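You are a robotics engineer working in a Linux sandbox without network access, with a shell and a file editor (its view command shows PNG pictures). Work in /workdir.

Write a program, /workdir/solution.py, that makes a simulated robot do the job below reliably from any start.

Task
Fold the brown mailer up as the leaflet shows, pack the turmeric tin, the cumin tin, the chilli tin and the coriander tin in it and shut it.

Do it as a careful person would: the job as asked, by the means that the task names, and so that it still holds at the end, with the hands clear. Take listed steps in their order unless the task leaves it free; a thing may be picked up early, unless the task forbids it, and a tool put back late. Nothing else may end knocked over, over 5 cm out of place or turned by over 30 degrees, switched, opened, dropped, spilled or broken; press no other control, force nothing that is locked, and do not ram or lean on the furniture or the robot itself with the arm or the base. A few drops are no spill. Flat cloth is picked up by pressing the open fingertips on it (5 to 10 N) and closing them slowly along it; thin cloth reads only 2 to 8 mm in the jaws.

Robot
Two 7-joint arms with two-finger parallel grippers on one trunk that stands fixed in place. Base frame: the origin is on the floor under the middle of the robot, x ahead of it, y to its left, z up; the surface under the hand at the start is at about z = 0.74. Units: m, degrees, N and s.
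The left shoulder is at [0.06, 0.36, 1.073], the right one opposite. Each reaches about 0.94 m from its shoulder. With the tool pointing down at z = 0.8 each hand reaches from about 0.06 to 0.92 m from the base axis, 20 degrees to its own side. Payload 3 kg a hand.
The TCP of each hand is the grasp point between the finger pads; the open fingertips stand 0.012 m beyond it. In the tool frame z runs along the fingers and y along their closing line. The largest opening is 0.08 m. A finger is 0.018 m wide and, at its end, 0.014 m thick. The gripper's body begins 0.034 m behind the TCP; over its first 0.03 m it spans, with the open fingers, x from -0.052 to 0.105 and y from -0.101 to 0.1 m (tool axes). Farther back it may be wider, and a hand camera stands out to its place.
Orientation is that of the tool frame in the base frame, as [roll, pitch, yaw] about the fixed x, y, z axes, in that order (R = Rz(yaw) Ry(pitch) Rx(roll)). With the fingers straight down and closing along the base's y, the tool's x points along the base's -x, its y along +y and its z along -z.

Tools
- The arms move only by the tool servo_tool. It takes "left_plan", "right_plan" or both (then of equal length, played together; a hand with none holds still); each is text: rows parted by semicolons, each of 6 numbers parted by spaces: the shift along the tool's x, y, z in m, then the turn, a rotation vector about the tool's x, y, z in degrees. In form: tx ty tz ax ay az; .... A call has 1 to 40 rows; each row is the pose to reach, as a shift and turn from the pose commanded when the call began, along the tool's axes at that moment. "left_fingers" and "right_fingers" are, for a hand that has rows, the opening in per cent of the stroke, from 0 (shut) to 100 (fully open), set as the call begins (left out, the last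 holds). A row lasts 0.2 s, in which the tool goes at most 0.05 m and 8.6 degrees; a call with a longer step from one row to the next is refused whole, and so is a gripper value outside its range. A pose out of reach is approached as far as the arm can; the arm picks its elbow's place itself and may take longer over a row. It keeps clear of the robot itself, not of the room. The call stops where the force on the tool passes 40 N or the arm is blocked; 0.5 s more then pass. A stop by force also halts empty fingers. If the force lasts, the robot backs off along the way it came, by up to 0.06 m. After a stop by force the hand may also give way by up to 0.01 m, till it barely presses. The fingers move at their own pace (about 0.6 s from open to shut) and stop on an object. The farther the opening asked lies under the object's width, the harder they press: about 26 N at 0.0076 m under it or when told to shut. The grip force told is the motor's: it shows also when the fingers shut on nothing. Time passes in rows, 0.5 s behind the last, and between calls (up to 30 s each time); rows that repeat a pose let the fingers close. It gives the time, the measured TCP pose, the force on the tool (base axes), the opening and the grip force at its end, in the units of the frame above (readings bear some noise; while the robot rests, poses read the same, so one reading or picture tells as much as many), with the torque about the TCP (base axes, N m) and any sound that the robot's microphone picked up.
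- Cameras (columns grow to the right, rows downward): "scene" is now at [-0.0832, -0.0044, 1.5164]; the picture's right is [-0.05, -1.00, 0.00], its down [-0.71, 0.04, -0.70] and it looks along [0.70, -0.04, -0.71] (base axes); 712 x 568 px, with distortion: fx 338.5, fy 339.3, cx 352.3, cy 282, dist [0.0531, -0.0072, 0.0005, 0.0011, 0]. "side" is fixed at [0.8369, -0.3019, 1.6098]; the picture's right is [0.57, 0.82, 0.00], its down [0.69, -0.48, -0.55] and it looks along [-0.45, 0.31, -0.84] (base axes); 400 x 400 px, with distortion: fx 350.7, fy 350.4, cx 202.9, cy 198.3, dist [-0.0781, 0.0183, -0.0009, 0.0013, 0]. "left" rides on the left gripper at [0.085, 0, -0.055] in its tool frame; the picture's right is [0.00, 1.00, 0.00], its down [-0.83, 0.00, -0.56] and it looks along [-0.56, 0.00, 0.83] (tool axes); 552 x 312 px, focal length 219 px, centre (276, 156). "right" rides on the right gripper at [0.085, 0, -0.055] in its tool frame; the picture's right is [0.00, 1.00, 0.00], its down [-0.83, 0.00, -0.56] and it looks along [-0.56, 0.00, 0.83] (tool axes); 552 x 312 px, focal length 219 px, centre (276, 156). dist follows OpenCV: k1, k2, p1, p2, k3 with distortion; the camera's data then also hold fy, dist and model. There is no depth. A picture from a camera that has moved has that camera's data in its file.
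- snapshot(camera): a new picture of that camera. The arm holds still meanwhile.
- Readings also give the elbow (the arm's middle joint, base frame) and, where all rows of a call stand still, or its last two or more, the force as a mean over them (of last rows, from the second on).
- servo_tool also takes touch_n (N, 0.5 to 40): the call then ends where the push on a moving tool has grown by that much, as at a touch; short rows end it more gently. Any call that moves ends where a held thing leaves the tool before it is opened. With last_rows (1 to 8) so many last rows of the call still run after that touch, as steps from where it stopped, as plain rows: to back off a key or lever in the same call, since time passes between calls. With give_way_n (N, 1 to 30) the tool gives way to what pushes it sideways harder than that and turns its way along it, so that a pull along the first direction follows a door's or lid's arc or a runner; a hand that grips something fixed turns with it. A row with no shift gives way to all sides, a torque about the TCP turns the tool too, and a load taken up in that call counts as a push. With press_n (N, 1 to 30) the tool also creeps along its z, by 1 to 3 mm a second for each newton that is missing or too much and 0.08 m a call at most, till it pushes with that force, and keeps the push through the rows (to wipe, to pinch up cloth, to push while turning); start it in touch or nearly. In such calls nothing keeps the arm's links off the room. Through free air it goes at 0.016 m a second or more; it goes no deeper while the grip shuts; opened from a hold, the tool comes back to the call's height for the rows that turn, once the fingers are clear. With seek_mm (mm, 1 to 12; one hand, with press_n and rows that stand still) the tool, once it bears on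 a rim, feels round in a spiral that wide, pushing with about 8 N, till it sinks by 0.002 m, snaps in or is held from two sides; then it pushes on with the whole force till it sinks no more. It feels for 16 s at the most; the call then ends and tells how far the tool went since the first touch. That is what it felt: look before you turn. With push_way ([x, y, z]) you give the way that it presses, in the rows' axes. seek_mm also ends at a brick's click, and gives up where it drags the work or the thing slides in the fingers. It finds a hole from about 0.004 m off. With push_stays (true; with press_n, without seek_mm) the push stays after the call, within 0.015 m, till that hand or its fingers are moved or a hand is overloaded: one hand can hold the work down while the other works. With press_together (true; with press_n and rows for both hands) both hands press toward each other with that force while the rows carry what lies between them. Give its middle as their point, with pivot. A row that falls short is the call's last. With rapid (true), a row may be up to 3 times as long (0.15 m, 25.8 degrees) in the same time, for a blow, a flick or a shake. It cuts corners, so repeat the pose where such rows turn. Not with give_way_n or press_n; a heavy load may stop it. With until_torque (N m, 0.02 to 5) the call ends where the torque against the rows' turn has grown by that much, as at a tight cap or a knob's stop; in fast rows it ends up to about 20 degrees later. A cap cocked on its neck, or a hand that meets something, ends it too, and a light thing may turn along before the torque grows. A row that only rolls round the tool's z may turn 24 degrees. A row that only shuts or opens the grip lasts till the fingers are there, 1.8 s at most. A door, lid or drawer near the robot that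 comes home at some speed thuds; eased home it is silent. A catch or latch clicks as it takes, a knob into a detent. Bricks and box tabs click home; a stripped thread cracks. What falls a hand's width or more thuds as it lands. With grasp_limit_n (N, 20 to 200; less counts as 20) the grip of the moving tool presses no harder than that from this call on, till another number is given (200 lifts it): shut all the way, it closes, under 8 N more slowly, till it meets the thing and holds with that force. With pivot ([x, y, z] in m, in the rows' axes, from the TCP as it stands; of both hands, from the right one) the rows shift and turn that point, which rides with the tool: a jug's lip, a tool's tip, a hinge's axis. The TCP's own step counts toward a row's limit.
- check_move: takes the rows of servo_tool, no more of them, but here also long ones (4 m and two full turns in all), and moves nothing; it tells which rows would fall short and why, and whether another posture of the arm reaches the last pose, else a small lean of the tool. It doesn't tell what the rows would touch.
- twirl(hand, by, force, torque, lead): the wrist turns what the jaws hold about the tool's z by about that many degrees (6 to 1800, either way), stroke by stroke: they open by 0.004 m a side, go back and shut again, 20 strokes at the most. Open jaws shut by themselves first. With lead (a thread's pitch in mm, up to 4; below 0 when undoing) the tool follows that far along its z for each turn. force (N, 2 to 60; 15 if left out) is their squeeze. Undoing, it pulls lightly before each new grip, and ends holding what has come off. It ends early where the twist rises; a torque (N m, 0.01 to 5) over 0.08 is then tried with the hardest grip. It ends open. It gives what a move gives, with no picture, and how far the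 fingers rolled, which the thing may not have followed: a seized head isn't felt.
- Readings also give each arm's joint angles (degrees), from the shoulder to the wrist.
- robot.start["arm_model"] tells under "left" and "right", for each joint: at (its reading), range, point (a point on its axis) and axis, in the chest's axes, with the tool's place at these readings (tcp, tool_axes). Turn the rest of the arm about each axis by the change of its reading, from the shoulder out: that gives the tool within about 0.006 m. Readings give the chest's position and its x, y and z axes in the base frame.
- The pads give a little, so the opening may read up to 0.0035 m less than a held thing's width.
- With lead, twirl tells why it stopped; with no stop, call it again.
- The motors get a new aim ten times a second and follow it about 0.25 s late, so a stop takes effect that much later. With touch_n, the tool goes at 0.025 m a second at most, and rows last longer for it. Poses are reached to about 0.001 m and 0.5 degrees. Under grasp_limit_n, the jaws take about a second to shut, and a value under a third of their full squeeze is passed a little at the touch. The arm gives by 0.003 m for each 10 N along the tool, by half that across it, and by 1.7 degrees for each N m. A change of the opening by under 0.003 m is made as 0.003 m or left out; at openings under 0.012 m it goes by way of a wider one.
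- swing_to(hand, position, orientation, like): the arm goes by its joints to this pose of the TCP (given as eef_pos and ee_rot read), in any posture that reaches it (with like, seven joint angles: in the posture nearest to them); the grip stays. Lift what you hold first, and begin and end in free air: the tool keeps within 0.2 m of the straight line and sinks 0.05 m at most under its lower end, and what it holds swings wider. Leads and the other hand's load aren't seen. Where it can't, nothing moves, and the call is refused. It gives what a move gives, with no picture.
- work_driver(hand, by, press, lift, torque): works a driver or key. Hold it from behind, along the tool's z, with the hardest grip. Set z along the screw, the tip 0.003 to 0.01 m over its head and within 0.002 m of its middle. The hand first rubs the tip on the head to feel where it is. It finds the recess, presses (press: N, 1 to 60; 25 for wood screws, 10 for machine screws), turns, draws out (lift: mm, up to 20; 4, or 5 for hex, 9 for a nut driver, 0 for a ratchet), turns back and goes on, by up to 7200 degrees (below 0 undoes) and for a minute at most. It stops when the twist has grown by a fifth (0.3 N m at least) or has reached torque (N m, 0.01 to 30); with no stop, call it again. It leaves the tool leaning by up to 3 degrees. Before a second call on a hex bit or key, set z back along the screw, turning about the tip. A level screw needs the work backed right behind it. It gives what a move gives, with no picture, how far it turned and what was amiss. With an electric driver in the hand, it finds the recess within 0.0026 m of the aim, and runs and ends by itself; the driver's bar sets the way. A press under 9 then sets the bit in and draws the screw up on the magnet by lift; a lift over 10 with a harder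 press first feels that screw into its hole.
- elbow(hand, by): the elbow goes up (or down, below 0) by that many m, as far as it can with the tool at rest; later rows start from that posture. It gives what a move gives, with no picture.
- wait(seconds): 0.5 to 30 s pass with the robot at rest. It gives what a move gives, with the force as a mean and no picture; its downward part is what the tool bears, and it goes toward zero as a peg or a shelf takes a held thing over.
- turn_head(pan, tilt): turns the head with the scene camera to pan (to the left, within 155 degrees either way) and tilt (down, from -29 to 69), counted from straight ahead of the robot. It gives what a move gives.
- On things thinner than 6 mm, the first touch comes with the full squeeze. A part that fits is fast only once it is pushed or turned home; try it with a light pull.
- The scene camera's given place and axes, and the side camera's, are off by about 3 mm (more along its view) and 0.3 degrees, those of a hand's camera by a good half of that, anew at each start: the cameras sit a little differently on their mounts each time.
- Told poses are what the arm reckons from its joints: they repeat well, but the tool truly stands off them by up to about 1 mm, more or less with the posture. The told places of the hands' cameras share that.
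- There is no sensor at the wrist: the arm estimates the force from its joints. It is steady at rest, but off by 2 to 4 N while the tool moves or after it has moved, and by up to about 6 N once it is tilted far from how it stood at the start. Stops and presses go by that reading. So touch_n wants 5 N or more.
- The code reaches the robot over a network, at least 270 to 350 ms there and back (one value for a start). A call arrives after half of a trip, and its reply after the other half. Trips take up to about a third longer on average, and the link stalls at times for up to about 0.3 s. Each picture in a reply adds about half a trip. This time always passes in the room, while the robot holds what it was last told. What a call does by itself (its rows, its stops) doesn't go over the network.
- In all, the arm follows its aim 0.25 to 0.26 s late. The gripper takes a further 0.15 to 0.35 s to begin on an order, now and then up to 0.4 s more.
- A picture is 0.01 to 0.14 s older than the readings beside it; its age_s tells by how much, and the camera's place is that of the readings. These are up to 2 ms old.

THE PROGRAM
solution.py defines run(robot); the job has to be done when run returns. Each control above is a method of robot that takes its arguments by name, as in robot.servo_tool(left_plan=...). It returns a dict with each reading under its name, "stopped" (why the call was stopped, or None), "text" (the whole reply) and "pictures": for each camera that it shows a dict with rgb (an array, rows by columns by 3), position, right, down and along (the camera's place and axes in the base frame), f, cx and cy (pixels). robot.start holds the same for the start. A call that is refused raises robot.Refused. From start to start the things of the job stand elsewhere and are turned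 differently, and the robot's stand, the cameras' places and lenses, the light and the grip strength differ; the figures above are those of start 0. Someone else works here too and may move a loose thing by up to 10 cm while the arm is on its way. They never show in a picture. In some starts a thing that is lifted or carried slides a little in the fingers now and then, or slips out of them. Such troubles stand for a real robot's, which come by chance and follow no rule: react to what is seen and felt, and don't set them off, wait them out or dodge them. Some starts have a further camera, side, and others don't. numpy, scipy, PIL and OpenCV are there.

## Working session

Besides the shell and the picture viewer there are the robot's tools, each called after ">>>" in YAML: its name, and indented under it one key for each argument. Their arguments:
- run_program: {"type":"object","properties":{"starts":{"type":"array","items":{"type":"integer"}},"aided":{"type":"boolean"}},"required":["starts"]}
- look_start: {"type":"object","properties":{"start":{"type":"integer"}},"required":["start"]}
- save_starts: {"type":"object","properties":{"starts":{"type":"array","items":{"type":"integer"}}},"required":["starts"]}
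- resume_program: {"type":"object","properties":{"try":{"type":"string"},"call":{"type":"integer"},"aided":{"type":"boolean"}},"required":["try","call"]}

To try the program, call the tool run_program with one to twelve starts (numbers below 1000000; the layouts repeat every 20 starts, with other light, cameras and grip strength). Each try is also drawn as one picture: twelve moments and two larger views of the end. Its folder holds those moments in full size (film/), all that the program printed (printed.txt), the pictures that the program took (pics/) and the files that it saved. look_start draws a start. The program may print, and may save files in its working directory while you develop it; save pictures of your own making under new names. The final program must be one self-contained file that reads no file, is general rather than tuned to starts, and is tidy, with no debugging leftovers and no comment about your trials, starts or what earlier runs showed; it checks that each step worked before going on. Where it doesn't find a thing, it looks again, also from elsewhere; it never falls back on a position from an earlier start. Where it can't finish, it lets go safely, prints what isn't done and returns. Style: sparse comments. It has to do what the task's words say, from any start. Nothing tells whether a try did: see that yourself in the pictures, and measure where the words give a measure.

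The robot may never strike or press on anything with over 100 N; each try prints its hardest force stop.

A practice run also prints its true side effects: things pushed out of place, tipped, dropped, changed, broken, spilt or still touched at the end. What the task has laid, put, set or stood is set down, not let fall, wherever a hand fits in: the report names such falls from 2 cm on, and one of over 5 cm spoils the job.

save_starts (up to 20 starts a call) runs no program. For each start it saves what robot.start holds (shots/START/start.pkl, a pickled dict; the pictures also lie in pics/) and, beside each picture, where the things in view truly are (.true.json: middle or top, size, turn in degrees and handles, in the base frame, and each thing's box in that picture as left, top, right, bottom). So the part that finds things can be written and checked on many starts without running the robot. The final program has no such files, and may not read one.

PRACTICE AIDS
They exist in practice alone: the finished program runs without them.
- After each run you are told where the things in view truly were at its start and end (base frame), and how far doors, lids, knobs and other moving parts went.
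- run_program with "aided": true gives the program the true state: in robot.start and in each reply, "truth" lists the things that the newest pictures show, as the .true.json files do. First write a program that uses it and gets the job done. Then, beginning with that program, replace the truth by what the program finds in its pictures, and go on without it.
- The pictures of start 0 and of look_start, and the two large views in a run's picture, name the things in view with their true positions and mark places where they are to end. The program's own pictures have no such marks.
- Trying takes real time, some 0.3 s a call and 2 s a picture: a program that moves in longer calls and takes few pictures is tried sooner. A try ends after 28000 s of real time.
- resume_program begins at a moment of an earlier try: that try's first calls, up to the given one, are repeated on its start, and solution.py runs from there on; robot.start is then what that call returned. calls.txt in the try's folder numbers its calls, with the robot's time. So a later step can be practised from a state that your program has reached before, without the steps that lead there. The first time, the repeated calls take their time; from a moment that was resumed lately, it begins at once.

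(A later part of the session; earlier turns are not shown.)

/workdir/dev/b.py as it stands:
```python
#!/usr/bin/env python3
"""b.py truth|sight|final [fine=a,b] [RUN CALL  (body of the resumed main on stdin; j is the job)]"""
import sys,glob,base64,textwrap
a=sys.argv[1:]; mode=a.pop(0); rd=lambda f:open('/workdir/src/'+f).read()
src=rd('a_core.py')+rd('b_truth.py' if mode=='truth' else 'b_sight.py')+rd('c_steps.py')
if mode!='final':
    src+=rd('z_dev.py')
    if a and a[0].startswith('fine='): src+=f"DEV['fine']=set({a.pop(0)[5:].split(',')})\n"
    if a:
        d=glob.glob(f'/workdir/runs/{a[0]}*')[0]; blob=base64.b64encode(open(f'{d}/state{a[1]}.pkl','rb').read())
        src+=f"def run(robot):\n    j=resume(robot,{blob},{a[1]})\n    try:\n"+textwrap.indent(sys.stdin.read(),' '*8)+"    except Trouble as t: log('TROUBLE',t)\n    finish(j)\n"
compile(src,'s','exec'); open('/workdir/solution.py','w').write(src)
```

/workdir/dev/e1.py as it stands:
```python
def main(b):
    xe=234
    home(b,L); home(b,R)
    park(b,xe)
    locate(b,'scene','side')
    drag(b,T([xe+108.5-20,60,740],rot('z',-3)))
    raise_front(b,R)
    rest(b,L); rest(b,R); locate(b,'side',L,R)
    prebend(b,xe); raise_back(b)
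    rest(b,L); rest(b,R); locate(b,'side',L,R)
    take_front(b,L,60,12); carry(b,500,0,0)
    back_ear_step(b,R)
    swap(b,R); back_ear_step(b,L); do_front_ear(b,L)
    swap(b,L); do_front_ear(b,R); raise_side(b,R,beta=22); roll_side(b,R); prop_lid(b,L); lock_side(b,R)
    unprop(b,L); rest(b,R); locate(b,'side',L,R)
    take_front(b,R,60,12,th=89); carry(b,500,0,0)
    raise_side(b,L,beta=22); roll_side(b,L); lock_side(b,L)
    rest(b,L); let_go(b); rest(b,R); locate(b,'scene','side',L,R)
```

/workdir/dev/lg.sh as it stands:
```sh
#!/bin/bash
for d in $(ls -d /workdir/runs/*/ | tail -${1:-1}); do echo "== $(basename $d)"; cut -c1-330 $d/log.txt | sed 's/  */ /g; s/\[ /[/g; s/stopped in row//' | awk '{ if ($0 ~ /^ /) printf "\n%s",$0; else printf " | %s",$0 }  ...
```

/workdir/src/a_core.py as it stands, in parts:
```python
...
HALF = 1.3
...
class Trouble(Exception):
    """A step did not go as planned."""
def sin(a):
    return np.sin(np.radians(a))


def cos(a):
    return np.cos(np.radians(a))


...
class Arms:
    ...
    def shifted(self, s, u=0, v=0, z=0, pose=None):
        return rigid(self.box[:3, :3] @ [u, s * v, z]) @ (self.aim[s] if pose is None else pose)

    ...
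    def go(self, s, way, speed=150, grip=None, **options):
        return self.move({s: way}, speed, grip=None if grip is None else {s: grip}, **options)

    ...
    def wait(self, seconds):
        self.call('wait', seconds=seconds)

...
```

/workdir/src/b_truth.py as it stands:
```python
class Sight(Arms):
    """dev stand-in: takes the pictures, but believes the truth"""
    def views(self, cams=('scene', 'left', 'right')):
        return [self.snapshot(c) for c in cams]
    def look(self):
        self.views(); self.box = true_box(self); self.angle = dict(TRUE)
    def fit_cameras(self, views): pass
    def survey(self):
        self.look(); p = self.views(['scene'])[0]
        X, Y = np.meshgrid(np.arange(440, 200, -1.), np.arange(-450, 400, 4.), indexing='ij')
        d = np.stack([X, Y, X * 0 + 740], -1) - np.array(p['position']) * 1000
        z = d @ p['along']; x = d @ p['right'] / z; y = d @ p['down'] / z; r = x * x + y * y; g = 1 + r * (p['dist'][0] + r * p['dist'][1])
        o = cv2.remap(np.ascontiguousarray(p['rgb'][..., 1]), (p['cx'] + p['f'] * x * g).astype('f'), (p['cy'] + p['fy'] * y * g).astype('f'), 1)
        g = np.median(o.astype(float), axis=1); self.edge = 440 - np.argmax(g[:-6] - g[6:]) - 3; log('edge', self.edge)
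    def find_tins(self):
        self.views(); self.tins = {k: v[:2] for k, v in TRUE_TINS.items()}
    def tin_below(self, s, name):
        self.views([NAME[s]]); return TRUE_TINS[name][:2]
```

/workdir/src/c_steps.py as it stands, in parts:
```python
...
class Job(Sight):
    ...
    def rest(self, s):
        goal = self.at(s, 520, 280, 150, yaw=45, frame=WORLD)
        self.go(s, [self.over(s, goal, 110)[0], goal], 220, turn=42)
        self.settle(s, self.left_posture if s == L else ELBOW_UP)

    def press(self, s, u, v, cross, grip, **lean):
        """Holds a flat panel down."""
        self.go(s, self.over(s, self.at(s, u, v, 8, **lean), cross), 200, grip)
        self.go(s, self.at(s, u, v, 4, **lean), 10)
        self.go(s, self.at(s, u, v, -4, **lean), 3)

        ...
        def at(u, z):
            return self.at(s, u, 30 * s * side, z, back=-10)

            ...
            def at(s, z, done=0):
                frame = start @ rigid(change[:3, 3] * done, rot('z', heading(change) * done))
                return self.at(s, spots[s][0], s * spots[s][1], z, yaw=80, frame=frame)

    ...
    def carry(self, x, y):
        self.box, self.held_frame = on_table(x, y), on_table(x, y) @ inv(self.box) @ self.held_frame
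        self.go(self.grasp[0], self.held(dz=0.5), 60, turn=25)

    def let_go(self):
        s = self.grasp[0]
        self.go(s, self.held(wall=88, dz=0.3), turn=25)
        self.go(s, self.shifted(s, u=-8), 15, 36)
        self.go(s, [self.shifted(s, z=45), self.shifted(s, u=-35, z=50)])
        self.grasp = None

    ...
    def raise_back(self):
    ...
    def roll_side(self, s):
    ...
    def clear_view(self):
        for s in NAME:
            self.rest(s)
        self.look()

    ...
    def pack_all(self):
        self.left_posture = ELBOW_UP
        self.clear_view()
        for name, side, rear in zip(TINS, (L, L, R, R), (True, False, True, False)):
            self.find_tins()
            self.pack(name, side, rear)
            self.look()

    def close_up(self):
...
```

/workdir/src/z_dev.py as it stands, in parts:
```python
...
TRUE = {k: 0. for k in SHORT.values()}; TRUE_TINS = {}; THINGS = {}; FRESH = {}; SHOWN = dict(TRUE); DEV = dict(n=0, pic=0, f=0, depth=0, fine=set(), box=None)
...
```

```bash
cd /workdir; cat src/c_steps.py
```

```text
TINS = ('turmeric', 'cumin', 'chilli', 'coriander')
HINGE = np.array([54.3, 56.2])
LID = 104.5


def ray(angle):
    """In (u, z): the way of a panel that has turned this far from upright toward the front."""
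    return np.array([-sin(angle), cos(angle)])


def face(angle):
    """In (u, z): the normal of that panel's outer face."""
    return np.array([cos(angle), sin(angle)])


class Job(Sight):
    """The steps of the job. s is the hand at work and -s the other one."""

    grasp = None
    left_posture = ELBOW_OUT

    def aside(self, s, yaw=45, height=130):
        self.go(s, self.over(s, self.at(s, 520, 270, height, yaw=yaw, frame=WORLD), height), 200)

    def rest(self, s):
        goal = self.at(s, 520, 280, 150, yaw=45, frame=WORLD)
        self.go(s, [self.over(s, goal, 110)[0], goal], 220, turn=42)
        self.settle(s, self.left_posture if s == L else ELBOW_UP)

    def press(self, s, u, v, cross, grip, **lean):
        """Holds a flat panel down."""
        self.go(s, self.over(s, self.at(s, u, v, 8, **lean), cross), 200, grip)
        self.go(s, self.at(s, u, v, 4, **lean), 10)
        self.go(s, self.at(s, u, v, -4, **lean), 3)

    # Tins

    def tin_pose(self, s, place, z, yaw):
        return self.at(s, 0, 0, z, back=-10, frame=on_table(*place, -s * yaw))

    def grab(self, name):
        for _ in range(4):
            place = self.tins[name]
            s = L if place[1] > 0 else R
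            others = [p for k, p in self.tins.items() if k != name]

            def room(yaw):
                line = np.array([s * sin(yaw), cos(yaw)])
                gaps = [norm(place + k * line - p) for p in others for k in (-50, -35, 35, 50)]
                return min(gaps + [48]) - abs(yaw - 20) / 30

            yaw = max(range(-60, 121, 15), key=room)
            self.go(s, self.over(s, self.tin_pose(s, place, 50, yaw), 90), 200, 66)
            seen = self.tin_below(s, name)
            if seen is not None and norm(seen - place) < 20:
                self.go(s, self.tin_pose(s, seen, 36, yaw), 40)
                self.go(s, self.tin_pose(s, seen, 15.4, yaw), 18)
                self.jaws(s, 0)
                if self.width(s) > 30:
                    return s, yaw
                self.go(s, raised(self.aim[s], 40), 60, 66)
            self.rest(s)
            self.find_tins()
        raise Trouble(f'the {name} tin could not be gripped')

    def set_down(self, s, pose):
        self.go(s, raised(pose, 4), 18)
        self.go(s, pose, 6)
        self.jaws(s, 45, 3)

    def park_tins(self):
        """Sets the tins in the far corners, clear of the blank and the hands."""
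        for _ in range(9):
            self.find_tins()
            todo = [k for k, p in self.tins.items() if abs(p[1]) < 280 or p[0] < self.edge + 335]
            if not todo:
                return
            name = max(todo, key=lambda k: self.tins[k][0])
            s, yaw = self.grab(name)
            others = [p for k, p in self.tins.items() if k != name]
            spots = [np.array([self.edge + x, s * y]) for x in (375, 345) for y in range(290, 400, 10)]
            spot = max(spots, key=lambda q: min([norm(q - p) for p in others] + [78]))
            self.go(s, raised(self.aim[s], 36), 80)
            self.go(s, self.tin_pose(s, spot, 51, 0))
            self.go(s, self.tin_pose(s, spot, 26, 0), 50)
            self.set_down(s, self.tin_pose(s, spot, 15, 0))
            self.go(s, raised(self.aim[s], 40), 80)
            self.rest(s)
        raise Trouble('the tins could not be moved aside')

    def pack(self, name, side, rear):
        s, _ = self.grab(name)

        def at(u, z):
            return self.at(s, u, 30 * s * side, z, back=-10)

        u = 5 if rear else -20
        outside = self.at(s, -90, 210, 100, back=-10)
        self.go(s, [raised(self.aim[s], 80), outside, at(-45, 100), at(-15, 90), at(min(u, -15), 50),
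                    at(u, 36)], 130)
        self.set_down(s, at(u, 17.6))
        self.go(s, at(u, 36), 40)
        if rear:
            self.go(s, at(-28, 36), 40, 0, hold=2)
            self.go(s, at(-28, 19), 18)
            self.go(s, at(-4, 19), 25)
        self.go(s, [at(-15, 50), at(-25, 90), outside], 130)
        self.rest(s)

    # Front wall

    def calibrate(self):
        """Looks at the flat blank with the hands turned three ways, which shows how the cameras sit."""
        views = []
        for u, v, yaw in ((20, 190, 50), (20, 190, 130), (60, 190, -20)):
            frame = on_table(max(self.box[0, 3], 420), 0)
            self.move({s: self.at(s, u, v, 130, yaw=yaw, frame=frame) for s in NAME}, grip={L: 0, R: 0})
            views += self.views()
        self.fit_cameras(views)

    def drag_to_edge(self):
        """Slides the blank till its front wall overhangs the table."""
        goal = on_table(self.edge + 88.5, 60, -3)
        for _ in range(8):
            start = self.box
            change = inv(start) @ goal
            x, y = (goal - start)[:2, 3]
            if abs(x) < 6 and abs(y) < 20 and abs(heading(change)) < 3:
                return
            travel = {s: (change @ [0, s * 122, 0, 1])[:2] - [0, s * 122] for s in NAME}
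            # The card follows only three quarters of the fingers' way.
            share = min(1, 70 / max(map(norm, travel.values()))) / 0.74
            spots = {s: [0, s * 122] - 0.13 * share * travel[s] for s in NAME}

            def at(s, z, done=0):
                frame = start @ rigid(change[:3, 3] * done, rot('z', heading(change) * done))
                return self.at(s, spots[s][0], s * spots[s][1], z, yaw=80, frame=frame)

            self.move({s: self.over(s, at(s, 8), 60) for s in NAME}, 200, grip={L: 0, R: 0})
            self.move({s: at(s, 4) for s in NAME}, 10)
            self.move({s: at(s, 0) for s in NAME}, 3)
            self.move({s: [at(s, 0, t) for t in np.linspace(0, share, 5)[1:]] for s in NAME}, 35)
            self.move({s: raised(self.aim[s], 70) for s in NAME})
            self.look()
        raise Trouble('the blank could not be slid to the edge')

    def raise_front(self):
        def ramp(u, z, lean=30):
            return self.at(R, u, 68, z, back=-lean, yaw=180, tip=(9, 0))

        def arc(a, r, du=0, dz=0):
            return ramp(-54 - r * cos(a) - HALF * sin(a) + du, HALF + r * sin(a) - HALF * cos(a) + dz)

        self.aside(L, 130, 70)
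        self.aside(R, 150, 100)
        self.go(R, [self.at(R, -60, 68, 80, yaw=180), ramp(-115, 30)], 200, 0)
        self.go(R, ramp(-110, -10), 60)
        self.press(L, 25, 55, 60, 80, back=22, yaw=180, tip=(9, 0))
        self.go(R, ramp(-102, -10), 10)
        self.go(R, [arc(a, 54.5, 6.5 + min(a, 20) / 10, -10) for a in range(0, 51, 5)], 25)
        # Every crease is folded well past its place and held, since card springs back.
        self.go(R, [arc(a, 42) for a in range(62, 141, 6)], 40)
        self.go(R, [arc(145, 42), arc(151, 42)], 10)
        self.wait(25)
        self.go(R, [arc(a, 42) for a in range(139, 40, -12)] + [ramp(-115, 40), ramp(-115, 75, 10)], 80)
        self.aside(L, 90, 90)
        self.go(R, self.at(R, -20, 108, 120, yaw=150), 200)
        self.aside(R, 90)

    def held(self, tilt=0, wall=90, dz=0):
        """The pose of the hand on the front wall, with the base tipped up about its rear crease."""
        s, v, out = self.grasp
        crease = rigid([54 - 108 * cos(tilt), 0, HALF + 108 * sin(tilt) + dz], rot('y', wall + tilt - 90))
        return self.at(s, 0, v, 36.7, out=out, yaw=90, frame=self.held_frame @ crease)

    def take_front(self, s, v=60, out=12):
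        self.grasp, self.held_frame = (s, v, out), self.box
        goal = self.held(wall=self.angle['front'] + 1)
        near = self.shifted(s, u=-10, pose=goal)
        self.go(s, self.over(s, self.shifted(s, u=-35, z=40, pose=near), 90)[:2]
                + [raised(near, 40), near], 150, 40)
        self.go(s, goal, 40, 22)
        self.jaws(s, 0)
        if not 1.5 < self.width(s) < 5:
            raise Trouble('the front wall is not in the jaws')
        self.go(s, self.held(dz=0.3), turn=20)

    def carry(self, x, y):
        self.box, self.held_frame = on_table(x, y), on_table(x, y) @ inv(self.box) @ self.held_frame
        self.go(self.grasp[0], self.held(dz=0.5), 60, turn=25)

    def let_go(self):
        s = self.grasp[0]
        self.go(s, self.held(wall=88, dz=0.3), turn=25)
        self.go(s, self.shifted(s, u=-8), 15, 36)
        self.go(s, [self.shifted(s, z=45), self.shifted(s, u=-35, z=50)])
        self.grasp = None

    # Back wall

    def bend_back(self):
        """Tips the base up against the pinned back wall, so that the lid then stands off the table."""
        self.aside(L, 150, 90)
        self.press(L, 70, 62, 60, 0, back=15, out=10, yaw=180, tip=(9, 14))
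        self.go(R, [self.held(a, max(84, 90 - a)) for a in range(5, 55, 5)], 50)
        self.wait(10)
        self.go(R, [self.held(a, 86) for a in range(49, 29, -5)], 50)
        self.go(L, [self.shifted(L, z=40), self.shifted(L, 20, 140, 100)], 120)
        self.go(R, [self.held(a, max(86, 90 - a)) for a in range(25, -1, -5)], 50)

    def raise_back(self):
        def behind(a, du=0):
            if a < 90:
                u, z = 54 + 208.5 * cos(a) + HALF, 208.5 * sin(a) - 20.5
            else:
                u, z = 54 + 188 * cos(a) + HALF * sin(a), HALF + 188 * sin(a) - HALF * cos(a)
            return self.at(R, u + du, 30, z, tip=(9, 0))

        self.press(L, 0, 194, 70, 50, yaw=90)
        if self.grasp:
            self.let_go()
        self.go(R, [self.at(R, 100, 150, 170, yaw=45), self.at(R, 255, 30, 150)], 200)
        self.go(R, behind(28, 12), 100, 0)
        self.go(R, [behind(a) for a in (*range(28, 93, 4), *range(100, 149, 4))], 80)
        self.wait(30)
        self.go(R, [behind(a) for a in range(140, 75, -8)], 120)
        self.go(R, [self.at(R, 125, 30, 190), self.at(R, 100, 250, 230, yaw=45)], 200)
        self.go(L, self.shifted(L, z=90))

    # Ears

    def touching(self, s, point, normal, **lean):
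        """The pose in which the shut fingertips touch a panel at a point of its mid-plane."""
        axes = self.at(s, 0, 0, 0, frame=WORLD, **lean)[:3, :3]
        x, y, _ = abs(axes.T @ (normal * [1, s, 1]))
        return self.at(s, *(point + normal * (9 * x + 14 * y + HALF)), **lean)

    def on_ear(self, s, end, a, wall, reach, z, **lean):
        turn = rot('y', end * (90 - wall))
        point = [54 * end, 0, HALF] + turn @ [-end * reach * sin(a), 89 + reach * cos(a), z]
        return self.touching(s, point, turn @ [end * cos(a), sin(a), 0], **lean)

    def fold_front_ear(self, s):
        def at(a):
            return self.on_ear(s, -1, a, 90, 32, 30, out=12, yaw=-20)

        self.go(s, self.over(s, at(-26), 90), 200, 0)
        self.go(s, [at(a) for a in range(-10, 161, 10)], 50, hold=5)
        self.go(s, [at(135), raised(at(135), 60)], 100)

    def fold_back_ear(self, s):
        def at(a):
            out, back, yaw, z, reach, wall = (np.interp(a, (-14, 10, 45, 85, 125), row) for row in (
                (44, 44, 43, 28, 28), (5, 2, -6, -12, -11), (60, 62, 76, 70, 48),
                (33, 32, 30, 33, 27), (44, 44, 44, 44, 37), (79, 81, 83, 81, 77)))
            return self.on_ear(s, 1, a, wall, reach, z, out=out, back=back, yaw=yaw)

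        # Leaning back, the holding hand props the lid.
        self.go(-s, self.held(wall=99), turn=20)
        self.go(s, [self.shifted(s, 0, 45, 30, at(-14)), at(-14)], 120, 0)
        self.go(s, [at(a) for a in range(-5, 126, 10)], 50)
        self.wait(10)
        self.go(s, [at(105), at(90), self.shifted(s, 0, 60, 30, at(90))], 100)
        self.go(-s, self.held(), turn=20)
        self.go(s, self.shifted(s, v=60, z=60))

    # Side walls

    @staticmethod
    def curl(a, reach):
        """(v, z) on the inner wall, rolled this far over the top of the upright outer wall."""
        return (93 - 6 * sin(a / 2) - reach * sin(a) + HALF * cos(a),
                56.3 + 6 * cos(a / 2) + reach * cos(a) + HALF * sin(a))

    def squeeze_side(self, s, stages):
        for a, out in stages:
            v, z = self.curl(a, 38)
            width = (96 - v) / cos(out)
            self.go(s, self.at(s, -8, v, max(z, 22), out=out, tip=(0, -width / 2)), 40, width)

    def roll_side(self, s):
        def under(v, z):
            return self.at(s, -34, v, z, out=30, yaw=90, tip=(-9, 0))

        def arc(a):
            yaw, r = np.interp(a, [45, 75], [90, 45]), np.interp(a, [10, 50], [105, 94])
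            v, z = 93 + r * cos(a) + HALF * sin(a), HALF + r * sin(a) - HALF * cos(a)
            edge = 9 * sin(yaw) + 14 * cos(yaw)
            return self.at(s, -34, v + edge * cos(30), z - edge * sin(30), out=30, yaw=yaw)

        def inner_finger(v, z, offset, out=25):
            return self.at(s, -8, v, z, out=out, tip=(0, -offset))

        def tipped(share):
            return self.held(22 * share, 90 - 2.75 * share)

        # Tipping the box lifts the flat side, and lowering it lays the side on a finger.
        self.go(s, self.over(s, under(225, 25), 100), 200, 0)
        self.go(-s, [tipped(t) for t in (0.2, 0.4, 0.6, 0.8, 1)], 50)
        self.go(s, [under(222, 13), under(201, 13)], 40)
        shares = 0.8, 0.6, 0.4, 0.2, 0
        self.move({-s: [tipped(t) for t in shares], s: [under(198 + 3 * t, 16 - 3 * t) for t in shares]}, 50)
        self.go(-s, self.held(dz=-3), 10)
        self.go(s, [arc(a) for a in range(10, 81, 5)], 40)
        self.go(s, inner_finger(98, 86, 14), 40, turn=30)
        self.go(s, inner_finger(*self.curl(35, 42), 50), 20, 72, hold=3)
        self.go(s, [inner_finger(*self.curl(60, 42), 50), inner_finger(*self.curl(80, 36), 36)], 40)
        self.go(s, inner_finger(*self.curl(90, 38), 29, 20), 40, 58)
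        self.squeeze_side(s, ((100, 16), (115, 10)))

    def on_lid(self, s, a):
        return self.at(s, 69.3 + 180 * cos(a), 60, 180 * sin(a), out=12, yaw=90)

    def prop_lid(self, s):
        """Leaves the front wall and pushes the back wall upright, so that its ear lies low."""
        self.jaws(s, 30, 2)
        self.grasp = None
        self.go(s, [self.shifted(s, z=45)] + [self.at(s, u, v, 235, out=12, yaw=90)
                                              for u, v in ((-54, 70), (165, 60))], 200)
        self.go(s, self.at(s, 165, 60, 175, out=12, yaw=90), 120, 0)
        self.go(s, [self.on_lid(s, a) for a in np.linspace(70, 96, 6)], 50)

    def leave_lid(self, s):
        self.go(s, [self.on_lid(s, 75), self.at(s, 165, 200, 200, out=12, yaw=90)], 120)

    def lock_side(self, s):
        """Pinches the double wall, then presses its top with the palm till the tabs click."""
        def at(z, roll=0):
            return self.at(s, -8, 90.5 + 20 * sin(roll), z, out=-roll)

        def rock(depths, done):
            for depth in depths:
                z = (self.tip_height(s) if self.width(s) < 10 else min(self.tip_height(s), 13.5)) - depth
                self.go(s, [at(z, roll) for roll in (0, 3, 0.5, 2.5)], 10, turn=6, soft=True)
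                if done():
                    return True
            self.go(s, at(self.tip_height(s)), 10)
            return False

        def clicked():
            return self.clicks > 0

        self.squeeze_side(s, ((130, 3), (145, 0), (160, 0)))
        self.clicks = 0
        for _ in range(4):
            self.go(s, at(19), 20)
            for _ in range(6):
                self.jaws(s, 0, 5)
                if self.width(s) < 10.5 or clicked():
                    break
                self.go(s, [at(21, -3), at(21, 3), at(19)], 10, turn=10)
                if self.width(s) < 10.5 or clicked():
                    break
                self.jaws(s, self.width(s) + 4, 2)
            if self.width(s) < 10.5 and rock([7], clicked):
                break
            self.jaws(s, 10.6, 10)
            if rock([7, 10, 12], clicked):
                break
            self.jaws(s, 16, 3)
        self.go(s, at(self.tip_height(s)), 10)
        self.jaws(s, 16)
        home = rock([8, 11, 12.5], lambda: self.tip_height(s) < 11.6)
        self.go(s, at(21), 40, 30, hold=4)
        self.go(s, self.shifted(s, z=70))
        return home or clicked()

    # Wings, tuck flap and lid

    def on_wing(self, s, a, offset, reach=34, z=122):
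        return self.at(s, HINGE[0] - 1 - reach * sin(a) + HALF * cos(a), 82.2 + reach * cos(a) + HALF * sin(a),
                       z, out=75, yaw=90, tip=(0, -offset))

    def take_tuck(self, s):
        def at(z):
            return self.at(s, HINGE[0] - 1, -25, z, yaw=90)

        self.go(s, [self.at(s, 0, 200, 225, yaw=80), at(225)], 200, 70)
        self.go(s, at(188), 60)
        self.jaws(s, 0, 5)
        if not 1.5 < self.width(s) < 5:
            raise Trouble('the tuck flap is not in the jaws')

    def fold_wing(self, s, stages):
        """Rolls the wing onto the lid, with the rear finger behind the lid."""
        start = self.on_wing(s, -20, 44)
        self.go(s, [self.at(s, 20, 270, 150, out=35, yaw=80), self.shifted(s, 0, 50, 15, start), start], 150, 60)
        self.go(s, [self.on_wing(s, a, 44) for a in range(0, 61, 15)]
                + [self.on_wing(s, a, 30) for a in (85, 100, 115)], 50)
        for a, reach, z in stages:
            width = reach * sin(a) + 4.5
            self.go(s, self.on_wing(s, a, width / 2, reach, z), 40, width, hold=1)

    def leave_wing(self, s):
        self.go(s, self.on_wing(s, 135, 25), 40, 50)
        self.go(s, [self.on_wing(s, 110, 25), self.on_wing(s, 80, 25), self.at(s, 30, 190, 135, out=70, yaw=90),
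                    self.at(s, 20, 270, 170, out=20, yaw=60)], 120)

    def crease_tuck(self, s):
        def at(a, offset, reach):
            u, z = HINGE + [-1, LID] + reach * ray(a) + HALF * face(a)
            return self.at(s, u, -25, z, yaw=90, tip=(0, offset))

        self.jaws(s, 80, 3)
        self.go(s, [at(a, 40, 35) for a in range(0, 91, 15)] + [at(a, 54, 32) for a in (95, 106, 118)], 45)
        self.go(s, [at(85, 54, 32), raised(at(118, 54, 32), 70)], 100)

    def pin_box(self, s):
        def at(z, v=97):
            return self.at(s, -10, v, z, out=35, yaw=90)

        self.go(s, [at(120, 190), at(64)], 150, 50)
        self.go(s, at(59), 10)
        self.go(s, at(49), 4)

    def shut_lid(self, s, gap=43.5, tuck=112):
        """Straddles the tuck's crease: the front finger bends the tuck in as the rear one drives the lid."""
        def on_top(a, reach, back):
            u, z = HINGE + reach * ray(a) + HALF * face(a)
            return self.at(s, u, -15, z, back=back, out=8, yaw=90, tip=(9, gap / 2))

        def straddle(a):
            back = np.interp(a, [0, 50, 72], [25, 0, -12])
            front = HALF * face(a) + gap * np.array([-cos(back), sin(back)]) - LID * ray(a)
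            return on_top(a, (HALF - front @ face(a + tuck)) / (ray(a) @ face(a + tuck)), back)

        start = straddle(0)
        self.go(s, [self.at(s, 0, 200, 235, yaw=80), self.shifted(s, 5, 0, 75, start),
                    self.shifted(s, 4, 0, 48, start)], 150, gap)
        self.go(s, [self.shifted(s, 3, 0, 25, start)] + [straddle(a) for a in range(0, 73, 4)], 30)
        self.go(s, [on_top(73, 70, -5), on_top(75, 82, -5)], 20, gap + 6)
        self.go(s, [on_top(a, 82, -5) for a in (82, 87, 91.5)], 15)
        self.wait(20)
        self.go(s, raised(self.aim[s], 20), 15)
        self.go(s, raised(self.aim[s], 60))

    # The whole job

    def clear_view(self):
        for s in NAME:
            self.rest(s)
        self.look()

    def hold_front(self, s):
        if self.grasp and self.grasp[0] == s:
            return
        if self.grasp:
            self.let_go()
        self.clear_view()
        self.take_front(s)
        self.carry(500, 0)
        self.look()

    def fold_up(self):
        self.drag_to_edge()
        self.raise_front()
        self.clear_view()
        self.take_front(R, 65, 0)
        self.carry(min(500, self.edge + 160), -40)
        self.look()
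        self.bend_back()
        self.look()
        self.raise_back()
        for s, folds in ((R, [self.fold_back_ear]), (L, [self.fold_back_ear, self.fold_front_ear]),
                         (R, [self.fold_front_ear])):
            self.hold_front(-s)
            for fold in folds:
                fold(s)
            self.rest(s)
            self.look()
        self.roll_side(R)
        self.prop_lid(L)
        if not self.lock_side(R):
            raise Trouble('right side not locked')
        self.leave_lid(L)
        self.hold_front(R)
        self.roll_side(L)
        self.let_go()
        self.rest(R)
        if not self.lock_side(L):
            raise Trouble('left side not locked')

    def pack_all(self):
        self.left_posture = ELBOW_UP
        self.clear_view()
        for name, side, rear in zip(TINS, (L, L, R, R), (True, False, True, False)):
            self.find_tins()
            self.pack(name, side, rear)
            self.look()

    def close_up(self):
        self.take_tuck(R)
        self.fold_wing(L, ((130, 34, 122), (145, 28, 128), (152, 18, 135)))
        self.crease_tuck(R)
        self.rest(R)
        self.look()
        self.fold_wing(R, ((130, 34, 122), (145, 34, 122), (160, 34, 122)))
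        for s in (R, L):
            self.leave_wing(s)
        self.clear_view()
        self.pin_box(R)
        self.shut_lid(L)
        self.go(R, self.shifted(R, v=30, z=50))
        self.clear_view()

    def work(self):
        for s in NAME:
            self.rest(s)
        self.survey()
        self.park_tins()
        self.calibrate()
        self.fold_up()
        self.pack_all()
        self.close_up()


def run(robot):
    job = Job(robot)
    try:
        job.work()
    except Trouble as trouble:
        print('Not done:', trouble)
```

View /workdir/pics/a.png

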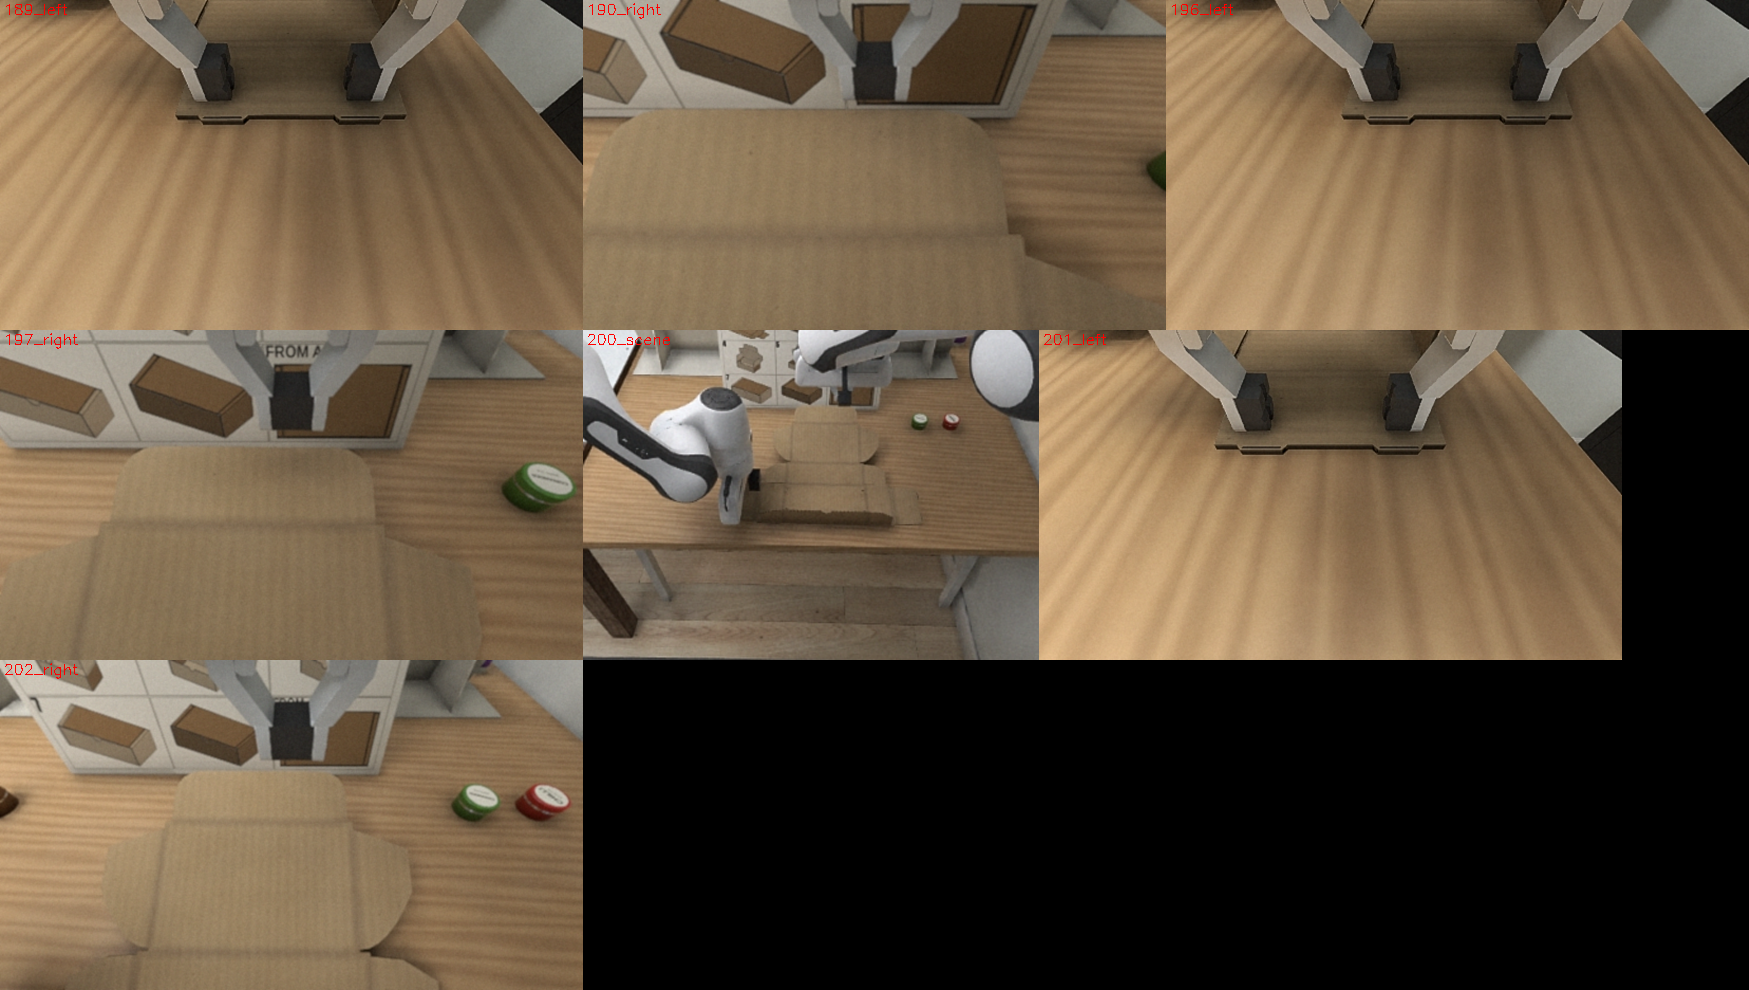

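```bash
cd /workdir; dev/lg.sh 2; grep -n "def back_wall" -A32 dev/s1.py | head -70; tail -22 solution.py | cut -c1-200
```

```text
== 063_start14
 | edge 387 | 8 park_tins t110  | 87 drag_to_edge t153  | 103 raise_front t224 F20 off[3. -0.7 0.6] front=84 | 125 take_front r t242 front=90 | 133 bend_back t283 F21 off[1.8 -1. -0.5] back=32 | 148 let_go t299 front=84 | 145 raise_back t351 off[-3.1 -0.1 -0.7] back=21 | 163 take_front l t367 front=89 | 171 fold_back_ear r t395  | 183 let_go t405 off[-2. -0.8 0. ] front=84 | 192 take_front r t421 front=89 | 200 fold_back_ear l t449  | 207 fold_front_ear l t460 lfe=86 | 215 let_go t471 off[-30.2 -3. -7.5] front=79 | 224 take_front l t488 off[25.3 -4.2 -7.7]  | TROUBLE the front wall is not in the jaws | END [492.7 -12.1 -14.5] front=80 back=20 lid=0 tuck=0 lfe=86 lbe=1 low=0 lwt=-0 liw=0 llw=1 rfe=-1 rbe=0 row=0 rwt=0 riw=-0 rlw=0 {'tur': [165, 438, 13], 'cum': [186, 361, 13], 'chi': [352, -280, 13], 'cor': [330, -202, 13]}
Not done: the front wall is not in the jaws
== 064_start14

 pressed 32.5 -0.0 -0.0 [500. -39.7 0. ] [-1. -0.7 -1.3] | 148 let_go t299 front=84
 let go 32.5 -0.0 -0.0 [499.1 -40. 0. ] [-0.8 -0.7 0.1]
 via 32.5 -0.0 -0.0 [499.1 -40. 0. ] [-1.2 0.8 -1. ]
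 above 32.5 0.2 -0.0 [499.1 -40. 0. ] [1.2 -2.4 0.4]
 behind 32.5 0.2 -0.0 [499. -40.1 0. ] [1.6 0.2 1.6]
 28 32.5 -0.1 -0.0 [498.5 -40.1 0. ] [-0.4 -0.4 1.2]
 32 32.5 -0.1 -0.0 [498.5 -40.1 0. ] [1.2 -0.3 0.1]
 36 32.5 -0.1 -0.0 [498.5 -40.1 0. ] [1. -0.9 0.1]
 40 32.5 -0.1 -0.0 [498.5 -40.1 0. ] [-0.9 -0.4 0.4]
 48 20.9 -0.1 -0.0 [498. -40.3 -0.5] [-0.6 0.1 -0.2]
 60 20.9 -0.1 -0.0 [498. -40.3 -0.5] [0.4 -0.3 0.9] | END [498. -40.3 -0.5] front=84 back=21 lid=-0 tuck=-0 lfe=-1 lbe=1 low=0 lwt=-0 liw=0 llw=1 rfe=-1 rbe=0 row=0 rwt=0 riw=-0 rlw=0 {'tur': [260, 414, 13], 'cum': [262, 334, 13], 'chi': [268, -328, 13], 'cor': [266, -247, 13]}
    except Trouble as t: log('TROUBLE', t); raise
    finally: finish(self)
Job.work = work
DEV['fine']=set(['raise_back'])
def run(robot):
    j=resume(robot,b'gASV/QYAAAAAAAB9lCiMA2FpbZR9lChLAYwWbnVtcHkuX2NvcmUubXVsdGlhcnJheZSMDF9yZWNvbnN0cnVjdJSTlIwFbnVtcHmUjAduZGFycmF5lJOUSwCFlEMBYpSHlFKUKEsBSwRLBIaUaAaMBWR0eXBllJOUjAJmOJSJiIeUUpQoSwO
    try:
        def behind(a, du=0):
            u, z = 54 + 208.5 * cos(a) + HALF, 208.5 * sin(a) - 20.5
            return j.at(R, u + du, 30, z, tip=(9, 0))
        def rep(t,pic=False):
            if pic: j.snapshot('left'); j.snapshot('right')
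            log(' ',t,TRUE['back'],TRUE['lid'],TRUE['tuck'],xyw(true_box(j)),np.array(j.reply['right_force']))
        j.press(L, 0, 194, 70, 50, yaw=90); rep('pressed')
        j.let_go(); rep('let go')
        j.go(R, j.at(R, 100, 150, 170, yaw=45), 200); rep('via')
        j.go(R, j.at(R, 255, 30, 150), 200); rep('above')
        j.go(R, behind(28, 12), 100, 0); rep('behind',True)
        for a in (28,32,36,40,48,60):
            j.go(R, behind(a), 80); rep(a,a==40)
    except Trouble as t: log('TROUBLE',t)
    finish(j)
```

```bash
cd /workdir; grep -n "^def " dev/s1.py | head -40; grep -n "208\|tuck" dev/s1.py dev/e1.py | head -20; ls runs/064*/ runs/064*/film; cat runs/064*/calls.txt | tail -22 | cut -c1-260
```

```text
1:def world(b,s,x,y,z,**k):
3:def home(b,s,yaw=45,z=130,lift=True):
6:def press(b,s,u,v,way=None,grip=None,depth=-3,**kw):
11:def wall_arc(b,s,a,r,v,back=0,du=0,dz=0,out=0):
13:def tins(b):
16:def pick(b,s,p,others,z=10):
24:def grab(b,k):
31:def park(b,xe):
40:def drag(b,G):
54:def raise_front(b,s,vl=68,hu=25,hv=55,hb=22,top=136,t=30,t2=30):
70:def tilted(b,s,v,beta,th=90,out=0,dz=0):
74:def take_front(b,s,v,out=0,th=87):
81:def held(b,beta=0,th=90,dz=0):
83:def carry(b,x,y,yaw):
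85:def let_go(b):
88:def prebend(b,xe,top=54):
98:def push_lid(b,s,a,r,v=30,du=0,back=0):
102:def raise_back(b,top=148):
113:def ear(b,s,end,e,wall,r,z,**k):
120:def back_ear(b,s,e):
123:def front_ear(b,s,e): return ear(b,s,-1,e,90,32,30,out=12,yaw=-20)
124:def ramp_side(b,s,a,r,dv=0,dz=0,u=-28,out=25):
126:def roller(b,s,phi,d=35,w=70,u=-5):
130:def rest(b,s,z=150):
135:def do_front_ear(b,s,top=160):
140:def do_back_ear(b,s,top=125):
148:def hold_side(b,s): press(b,s,0,194,way=70,grip=50,yaw=90,depth=-4)
149:def touch(b,s,p,n,**k):
152:def side_arc(b,s,a):
155:def side_arc(b,s,a):
159:def side_curl(b,s,phi,d=38):
161:def raise_side(b,s,beta=22,u=-34,top=90):
174:def curl(phi,d): return 93-6*sd(phi/2)-d*sd(phi)+1.3*cd(phi),56.3+6*cd(phi/2)+d*cd(phi)+1.3*sd(phi)
175:def squeeze(b,s,u,steps):
179:def roll_side(b,s,u=-8):
186:def lid_prop(b,s,a,r=180): return b.at(s,54+r*cd(a)+15.3,60,r*sd(a),out=12,yaw=90)
187:def prop_lid(b,s,top=96):
192:def pinch_side(b,s,u=-8):
196:def tab(b,s,tag=''):
200:def lock_side(b,s,u=-8,roll=True):
dev/s1.py:100:        return b.at(s,54+208.5*cd(a)+1.3+du,v,208.5*sd(a)-(208.5-r),tip=(9,0),back=back)
runs/064_start14/:
calls.txt
film
film.png
log.txt
pics
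printed.txt
rec.jsonl
solution.py
state148.pkl

runs/064_start14/film:
00_0s.png
01_18s.png
02_42s.png
03_60s.png
04_79s.png
05_97s.png
06_125s.png
07_152s.png
08_180s.png
09_237s.png
10_295s.png
11_317s.png
146 289.9 s servo_tool
147 291.2 s servo_tool
148 294.9 s servo_tool
149 296.0 s servo_tool
150 297.4 s servo_tool
151 299.1 s servo_tool
152 301.4 s servo_tool
153 303.6 s servo_tool
154 305.3 s servo_tool
155 305.7 s snapshot
156 306.3 s snapshot
157 307.5 s servo_tool
158 308.6 s servo_tool
159 309.6 s servo_tool
160 310.7 s servo_tool
161 311.1 s snapshot
162 311.6 s snapshot
163 313.1 s servo_tool
164 314.6 s servo_tool
165 314.9 s snapshot
166 315.5 s snapshot
167 316.2 s snapshot
```

```bash
cd /workdir; sed -n 86,112p dev/s1.py; cat runs/064*/rec.jsonl | python3 -c "
import sys,json
for l in sys.stdin:
    d=json.loads(l); print(d['n'],d['cam'],d['reply']['right_eef_pos'],d['reply']['right_ee_rot'],d['angle']['back'],d['box'])
"; cat runs/064*/printed.txt | head
```

```text
    s=b.hold[0]; b.go(s,held(b,th=88,dz=.3),w=25); b.go(s,b.shift(s,du=-8),grip=36,v=15); b.go(s,[b.shift(s,dz=45),b.shift(s,du=-35,dz=50)])
P,H=R,L
def prebend(b,xe,top=54):
    take_front(b,P,65)
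    carry(b,min(500,xe+160),-40,0)
    home(b,H,yaw=150,z=90)
    press(b,H,70,62,way=60,grip=0,back=15,out=10,yaw=180,tip=(9,14),depth=-4)
    b.go(P,[held(b,a,max(84,90-a)) for a in range(5,top+1,5)],v=50,tag='bent'); b.ang()
    b.wait(10)
    b.go(P,[held(b,a,86) for a in range(top-5,29,-5)],v=50,tag='back')
    b.go(H,[b.shift(H,dz=40),b.shift(H,du=20,dv=140,dz=100)],v=120)
    b.go(P,[held(b,a,max(86,90-a)) for a in range(25,-1,-5)],v=50,tag='down'); b.ang()
def push_lid(b,s,a,r,v=30,du=0,back=0):
    if a<90:
        return b.at(s,54+208.5*cd(a)+1.3+du,v,208.5*sd(a)-(208.5-r),tip=(9,0),back=back)
    return b.at(s,54+r*cd(a)+1.3*sd(a)+du,v,1.3+r*sd(a)-1.3*cd(a),tip=(9,0),back=back)
def raise_back(b,top=148):
    press(b,H,0,194,way=70,grip=50,yaw=90,depth=-4)
    let_go(b)
    b.go(P,[b.at(P,100,150,170,yaw=45),b.at(P,255,30,150)],v=200)
    b.go(P,push_lid(b,P,28,188,du=12),grip=0,v=100,tag='behind')
    for lo,hi in((28,92),(100,124),(128,top)):
        b.go(P,[push_lid(b,P,a,188) for a in range(lo,hi+1,4)],v=80,tag=str(hi)); b.snap('side'); b.ang()
    b.wait(30); b.ang()
    b.go(P,[push_lid(b,P,a,188) for a in range(top-8,75,-8)],v=120,tag='off')
    b.go(P,[b.at(P,125,30,190),b.at(P,100,250,230,yaw=45)],v=200); home(b,P,yaw=45,lift=False)
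    b.go(H,b.shift(H,dz=90)); b.snap('side'); b.ang()
155 left [0.7603, -0.0705, 0.8302] [-179.8, 0.1, 179.9] 32.5 [499.0742230123148, -40.07560630053024, 0.01393105908913693]
156 right [0.7603, -0.0705, 0.8302] [-179.8, 0.1, 179.9] 32.5 [499.0, -40.12, 0.0]
161 left [0.7234, -0.071, 0.8658] [-179.8, 0.1, 179.9] 32.5 [498.5, -40.12, 0.0]
162 right [0.7234, -0.071, 0.8658] [-179.8, 0.1, 179.9] 32.5 [498.5, -40.12, 0.0]
165 scene [0.6677, -0.0703, 0.9129] [-179.8, 0.2, 179.9] 20.9 [497.99613386668443, -40.25449049416382, -0.5]
166 left [0.6677, -0.0703, 0.9129] [-179.8, 0.2, 179.9] 20.9 [497.99613386668443, -40.25449049416382, -0.5]
167 right [0.6677, -0.0703, 0.9129] [-179.8, 0.2, 179.9] 20.9 [497.99613386668443, -40.25449049416382, -0.5]
```

```bash
cd /workdir; python3 - <<'P'
s=open('src/c_steps.py').read()
old=s[s.index("    def raise_back(self):"):s.index("    # Ears")]
new='''    def raise_back(self):
        def behind(a, du=0):
            lean = np.interp(a, [25, 55], [12, 0])
            if a < 90:
                u, z = 54 + 208.5 * cos(a) + HALF - 20.5 * sin(lean), 208.5 * sin(a) - 20.5 * cos(lean)
            else:
                u, z = 54 + 188 * cos(a) + HALF * sin(a), HALF + 188 * sin(a) - HALF * cos(a)
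            return self.at(R, u + du, 30, z, back=lean, tip=(9, 0))

        self.carry(min(500, self.edge + 120), -40)
        self.press(L, 0, 194, 70, 50, yaw=90)
        self.let_go()
        start = behind(14, 7)
        self.go(R, [self.at(R, 100, 150, 190, yaw=45), self.at(R, 275, 30, 170, back=12)], 200)
        self.go(R, [self.shifted(R, 6, 0, 40, start), start], 100, 0)
        self.go(R, [behind(a, -1) for a in range(14, 50, 4)], 40)
        self.go(R, [behind(a) for a in (*range(52, 93, 4), *range(100, 149, 4))], 80)
        self.wait(30)
        self.go(R, [behind(a) for a in range(140, 75, -8)], 120)
        self.go(R, [self.at(R, 125, 30, 190), self.at(R, 100, 250, 230, yaw=45)], 200)
        self.go(L, self.shifted(L, z=90))

'''
open('src/c_steps.py','w').write(s.replace(old,new))
P
cat dev/dry.py; cd dev; timeout 500 python3 dry.py 230 390
```

```text
# dry run of the whole job on the kinematic model: clearances per step
import sys,numpy as np
import kin
rd=lambda f:open('/workdir/src/'+f).read()
G={}; exec(rd('a_core.py'),G)
class Sight(G['Arms']):
    def views(s,*a): return []
    def look(s): pass
    def fit_cameras(s,v): pass
    def width(s,h): return 3
    def find_tins(s): pass
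G['Sight']=Sight; exec(rd('c_steps.py'),G); Job=G['Job']; on_table=G['on_table']
def make(edge):
    f=kin.Fake(); f.Refused=KeyError; j=Job(f); j.edge=edge; j.angle=dict(front=86); return f,j
def report(f,name):
    r=f.report()
    if r and (r[1][0]<20 or r[3]<15 or r[5][0]<8 or r[7][0]<5 or r[9]<20): print('  ',name,*r)
if __name__=='__main__':
  for edge in map(int,sys.argv[1:]):
    f,j=make(edge); print(edge)
    for n in 'rest calibrate raise_front take_front carry let_go bend_back raise_back fold_front_ear fold_back_ear roll_side prop_lid leave_lid take_tuck fold_wing leave_wing crease_tuck pin_box shut_lid'.split():
        def w(*a,n=n,fn=getattr(j,n),**k):
            r=fn(*a,**k); report(f,n+str(a[:1])); return r
        setattr(j,n,w)
    j.lock_side=lambda s:(j.go(s,j.at(s,-8,90,19)),j.go(s,j.shifted(s,z=70)),report(f,'lock'),1)
    def drag(): j.box=on_table(edge+88.5,60,-3)
    j.drag_to_edge=drag; j.box=on_table(edge+130,0,0)
    j.clear_view(); j.calibrate(); j.fold_up(); j.left_posture=G['ELBOW_UP']; j.clear_view(); j.close_up()
230
   raise_front() arms (32, 'body', 'cam') stand 9 joint (14, 4, 'r') table (9, 'box') wall 74
   let_go() arms (157, 'box', 'box') stand 92 joint (3, 4, 'r') table (41, 'body') wall 94
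   raise_back() arms (78, 'l6top', 'body') stand 126 joint (4, 4, 'r') table (71, 'body') wall 57
390
```

```bash
cd /workdir; sed -i 's/self.carry(min(500, self.edge + 120), -40)/self.carry(np.clip(self.edge + 120, 360, 500), -20)/' src/c_steps.py
python3 - <<'P'
s=open('/workdir/src/c_steps.py').read()
s=s.replace('''        self.raise_back()
        for s, folds in''','''        self.raise_back()
        self.fold_ears()
        self.fold_sides()

    def fold_ears(self):
        for s, folds in''').replace('''            self.rest(s)
            self.look()
        self.roll_side(R)
''','''            self.rest(s)
            self.look()

    def fold_sides(self):
        self.roll_side(R)
''')
open('/workdir/src/c_steps.py','w').write(s)
P
dev/b.py truth fine=lock_side 063 145 <<'E'
j.raise_back(); j.clear_view()
if TRUE['back']<60: raise Trouble('back')
j.fold_ears()
if min(TRUE[k] for k in ('lfe','rfe','lbe','rbe'))<55: raise Trouble('ears')
j.fold_sides(); j.pack_all(); j.close_up()
E
```

```text
(no output)
```

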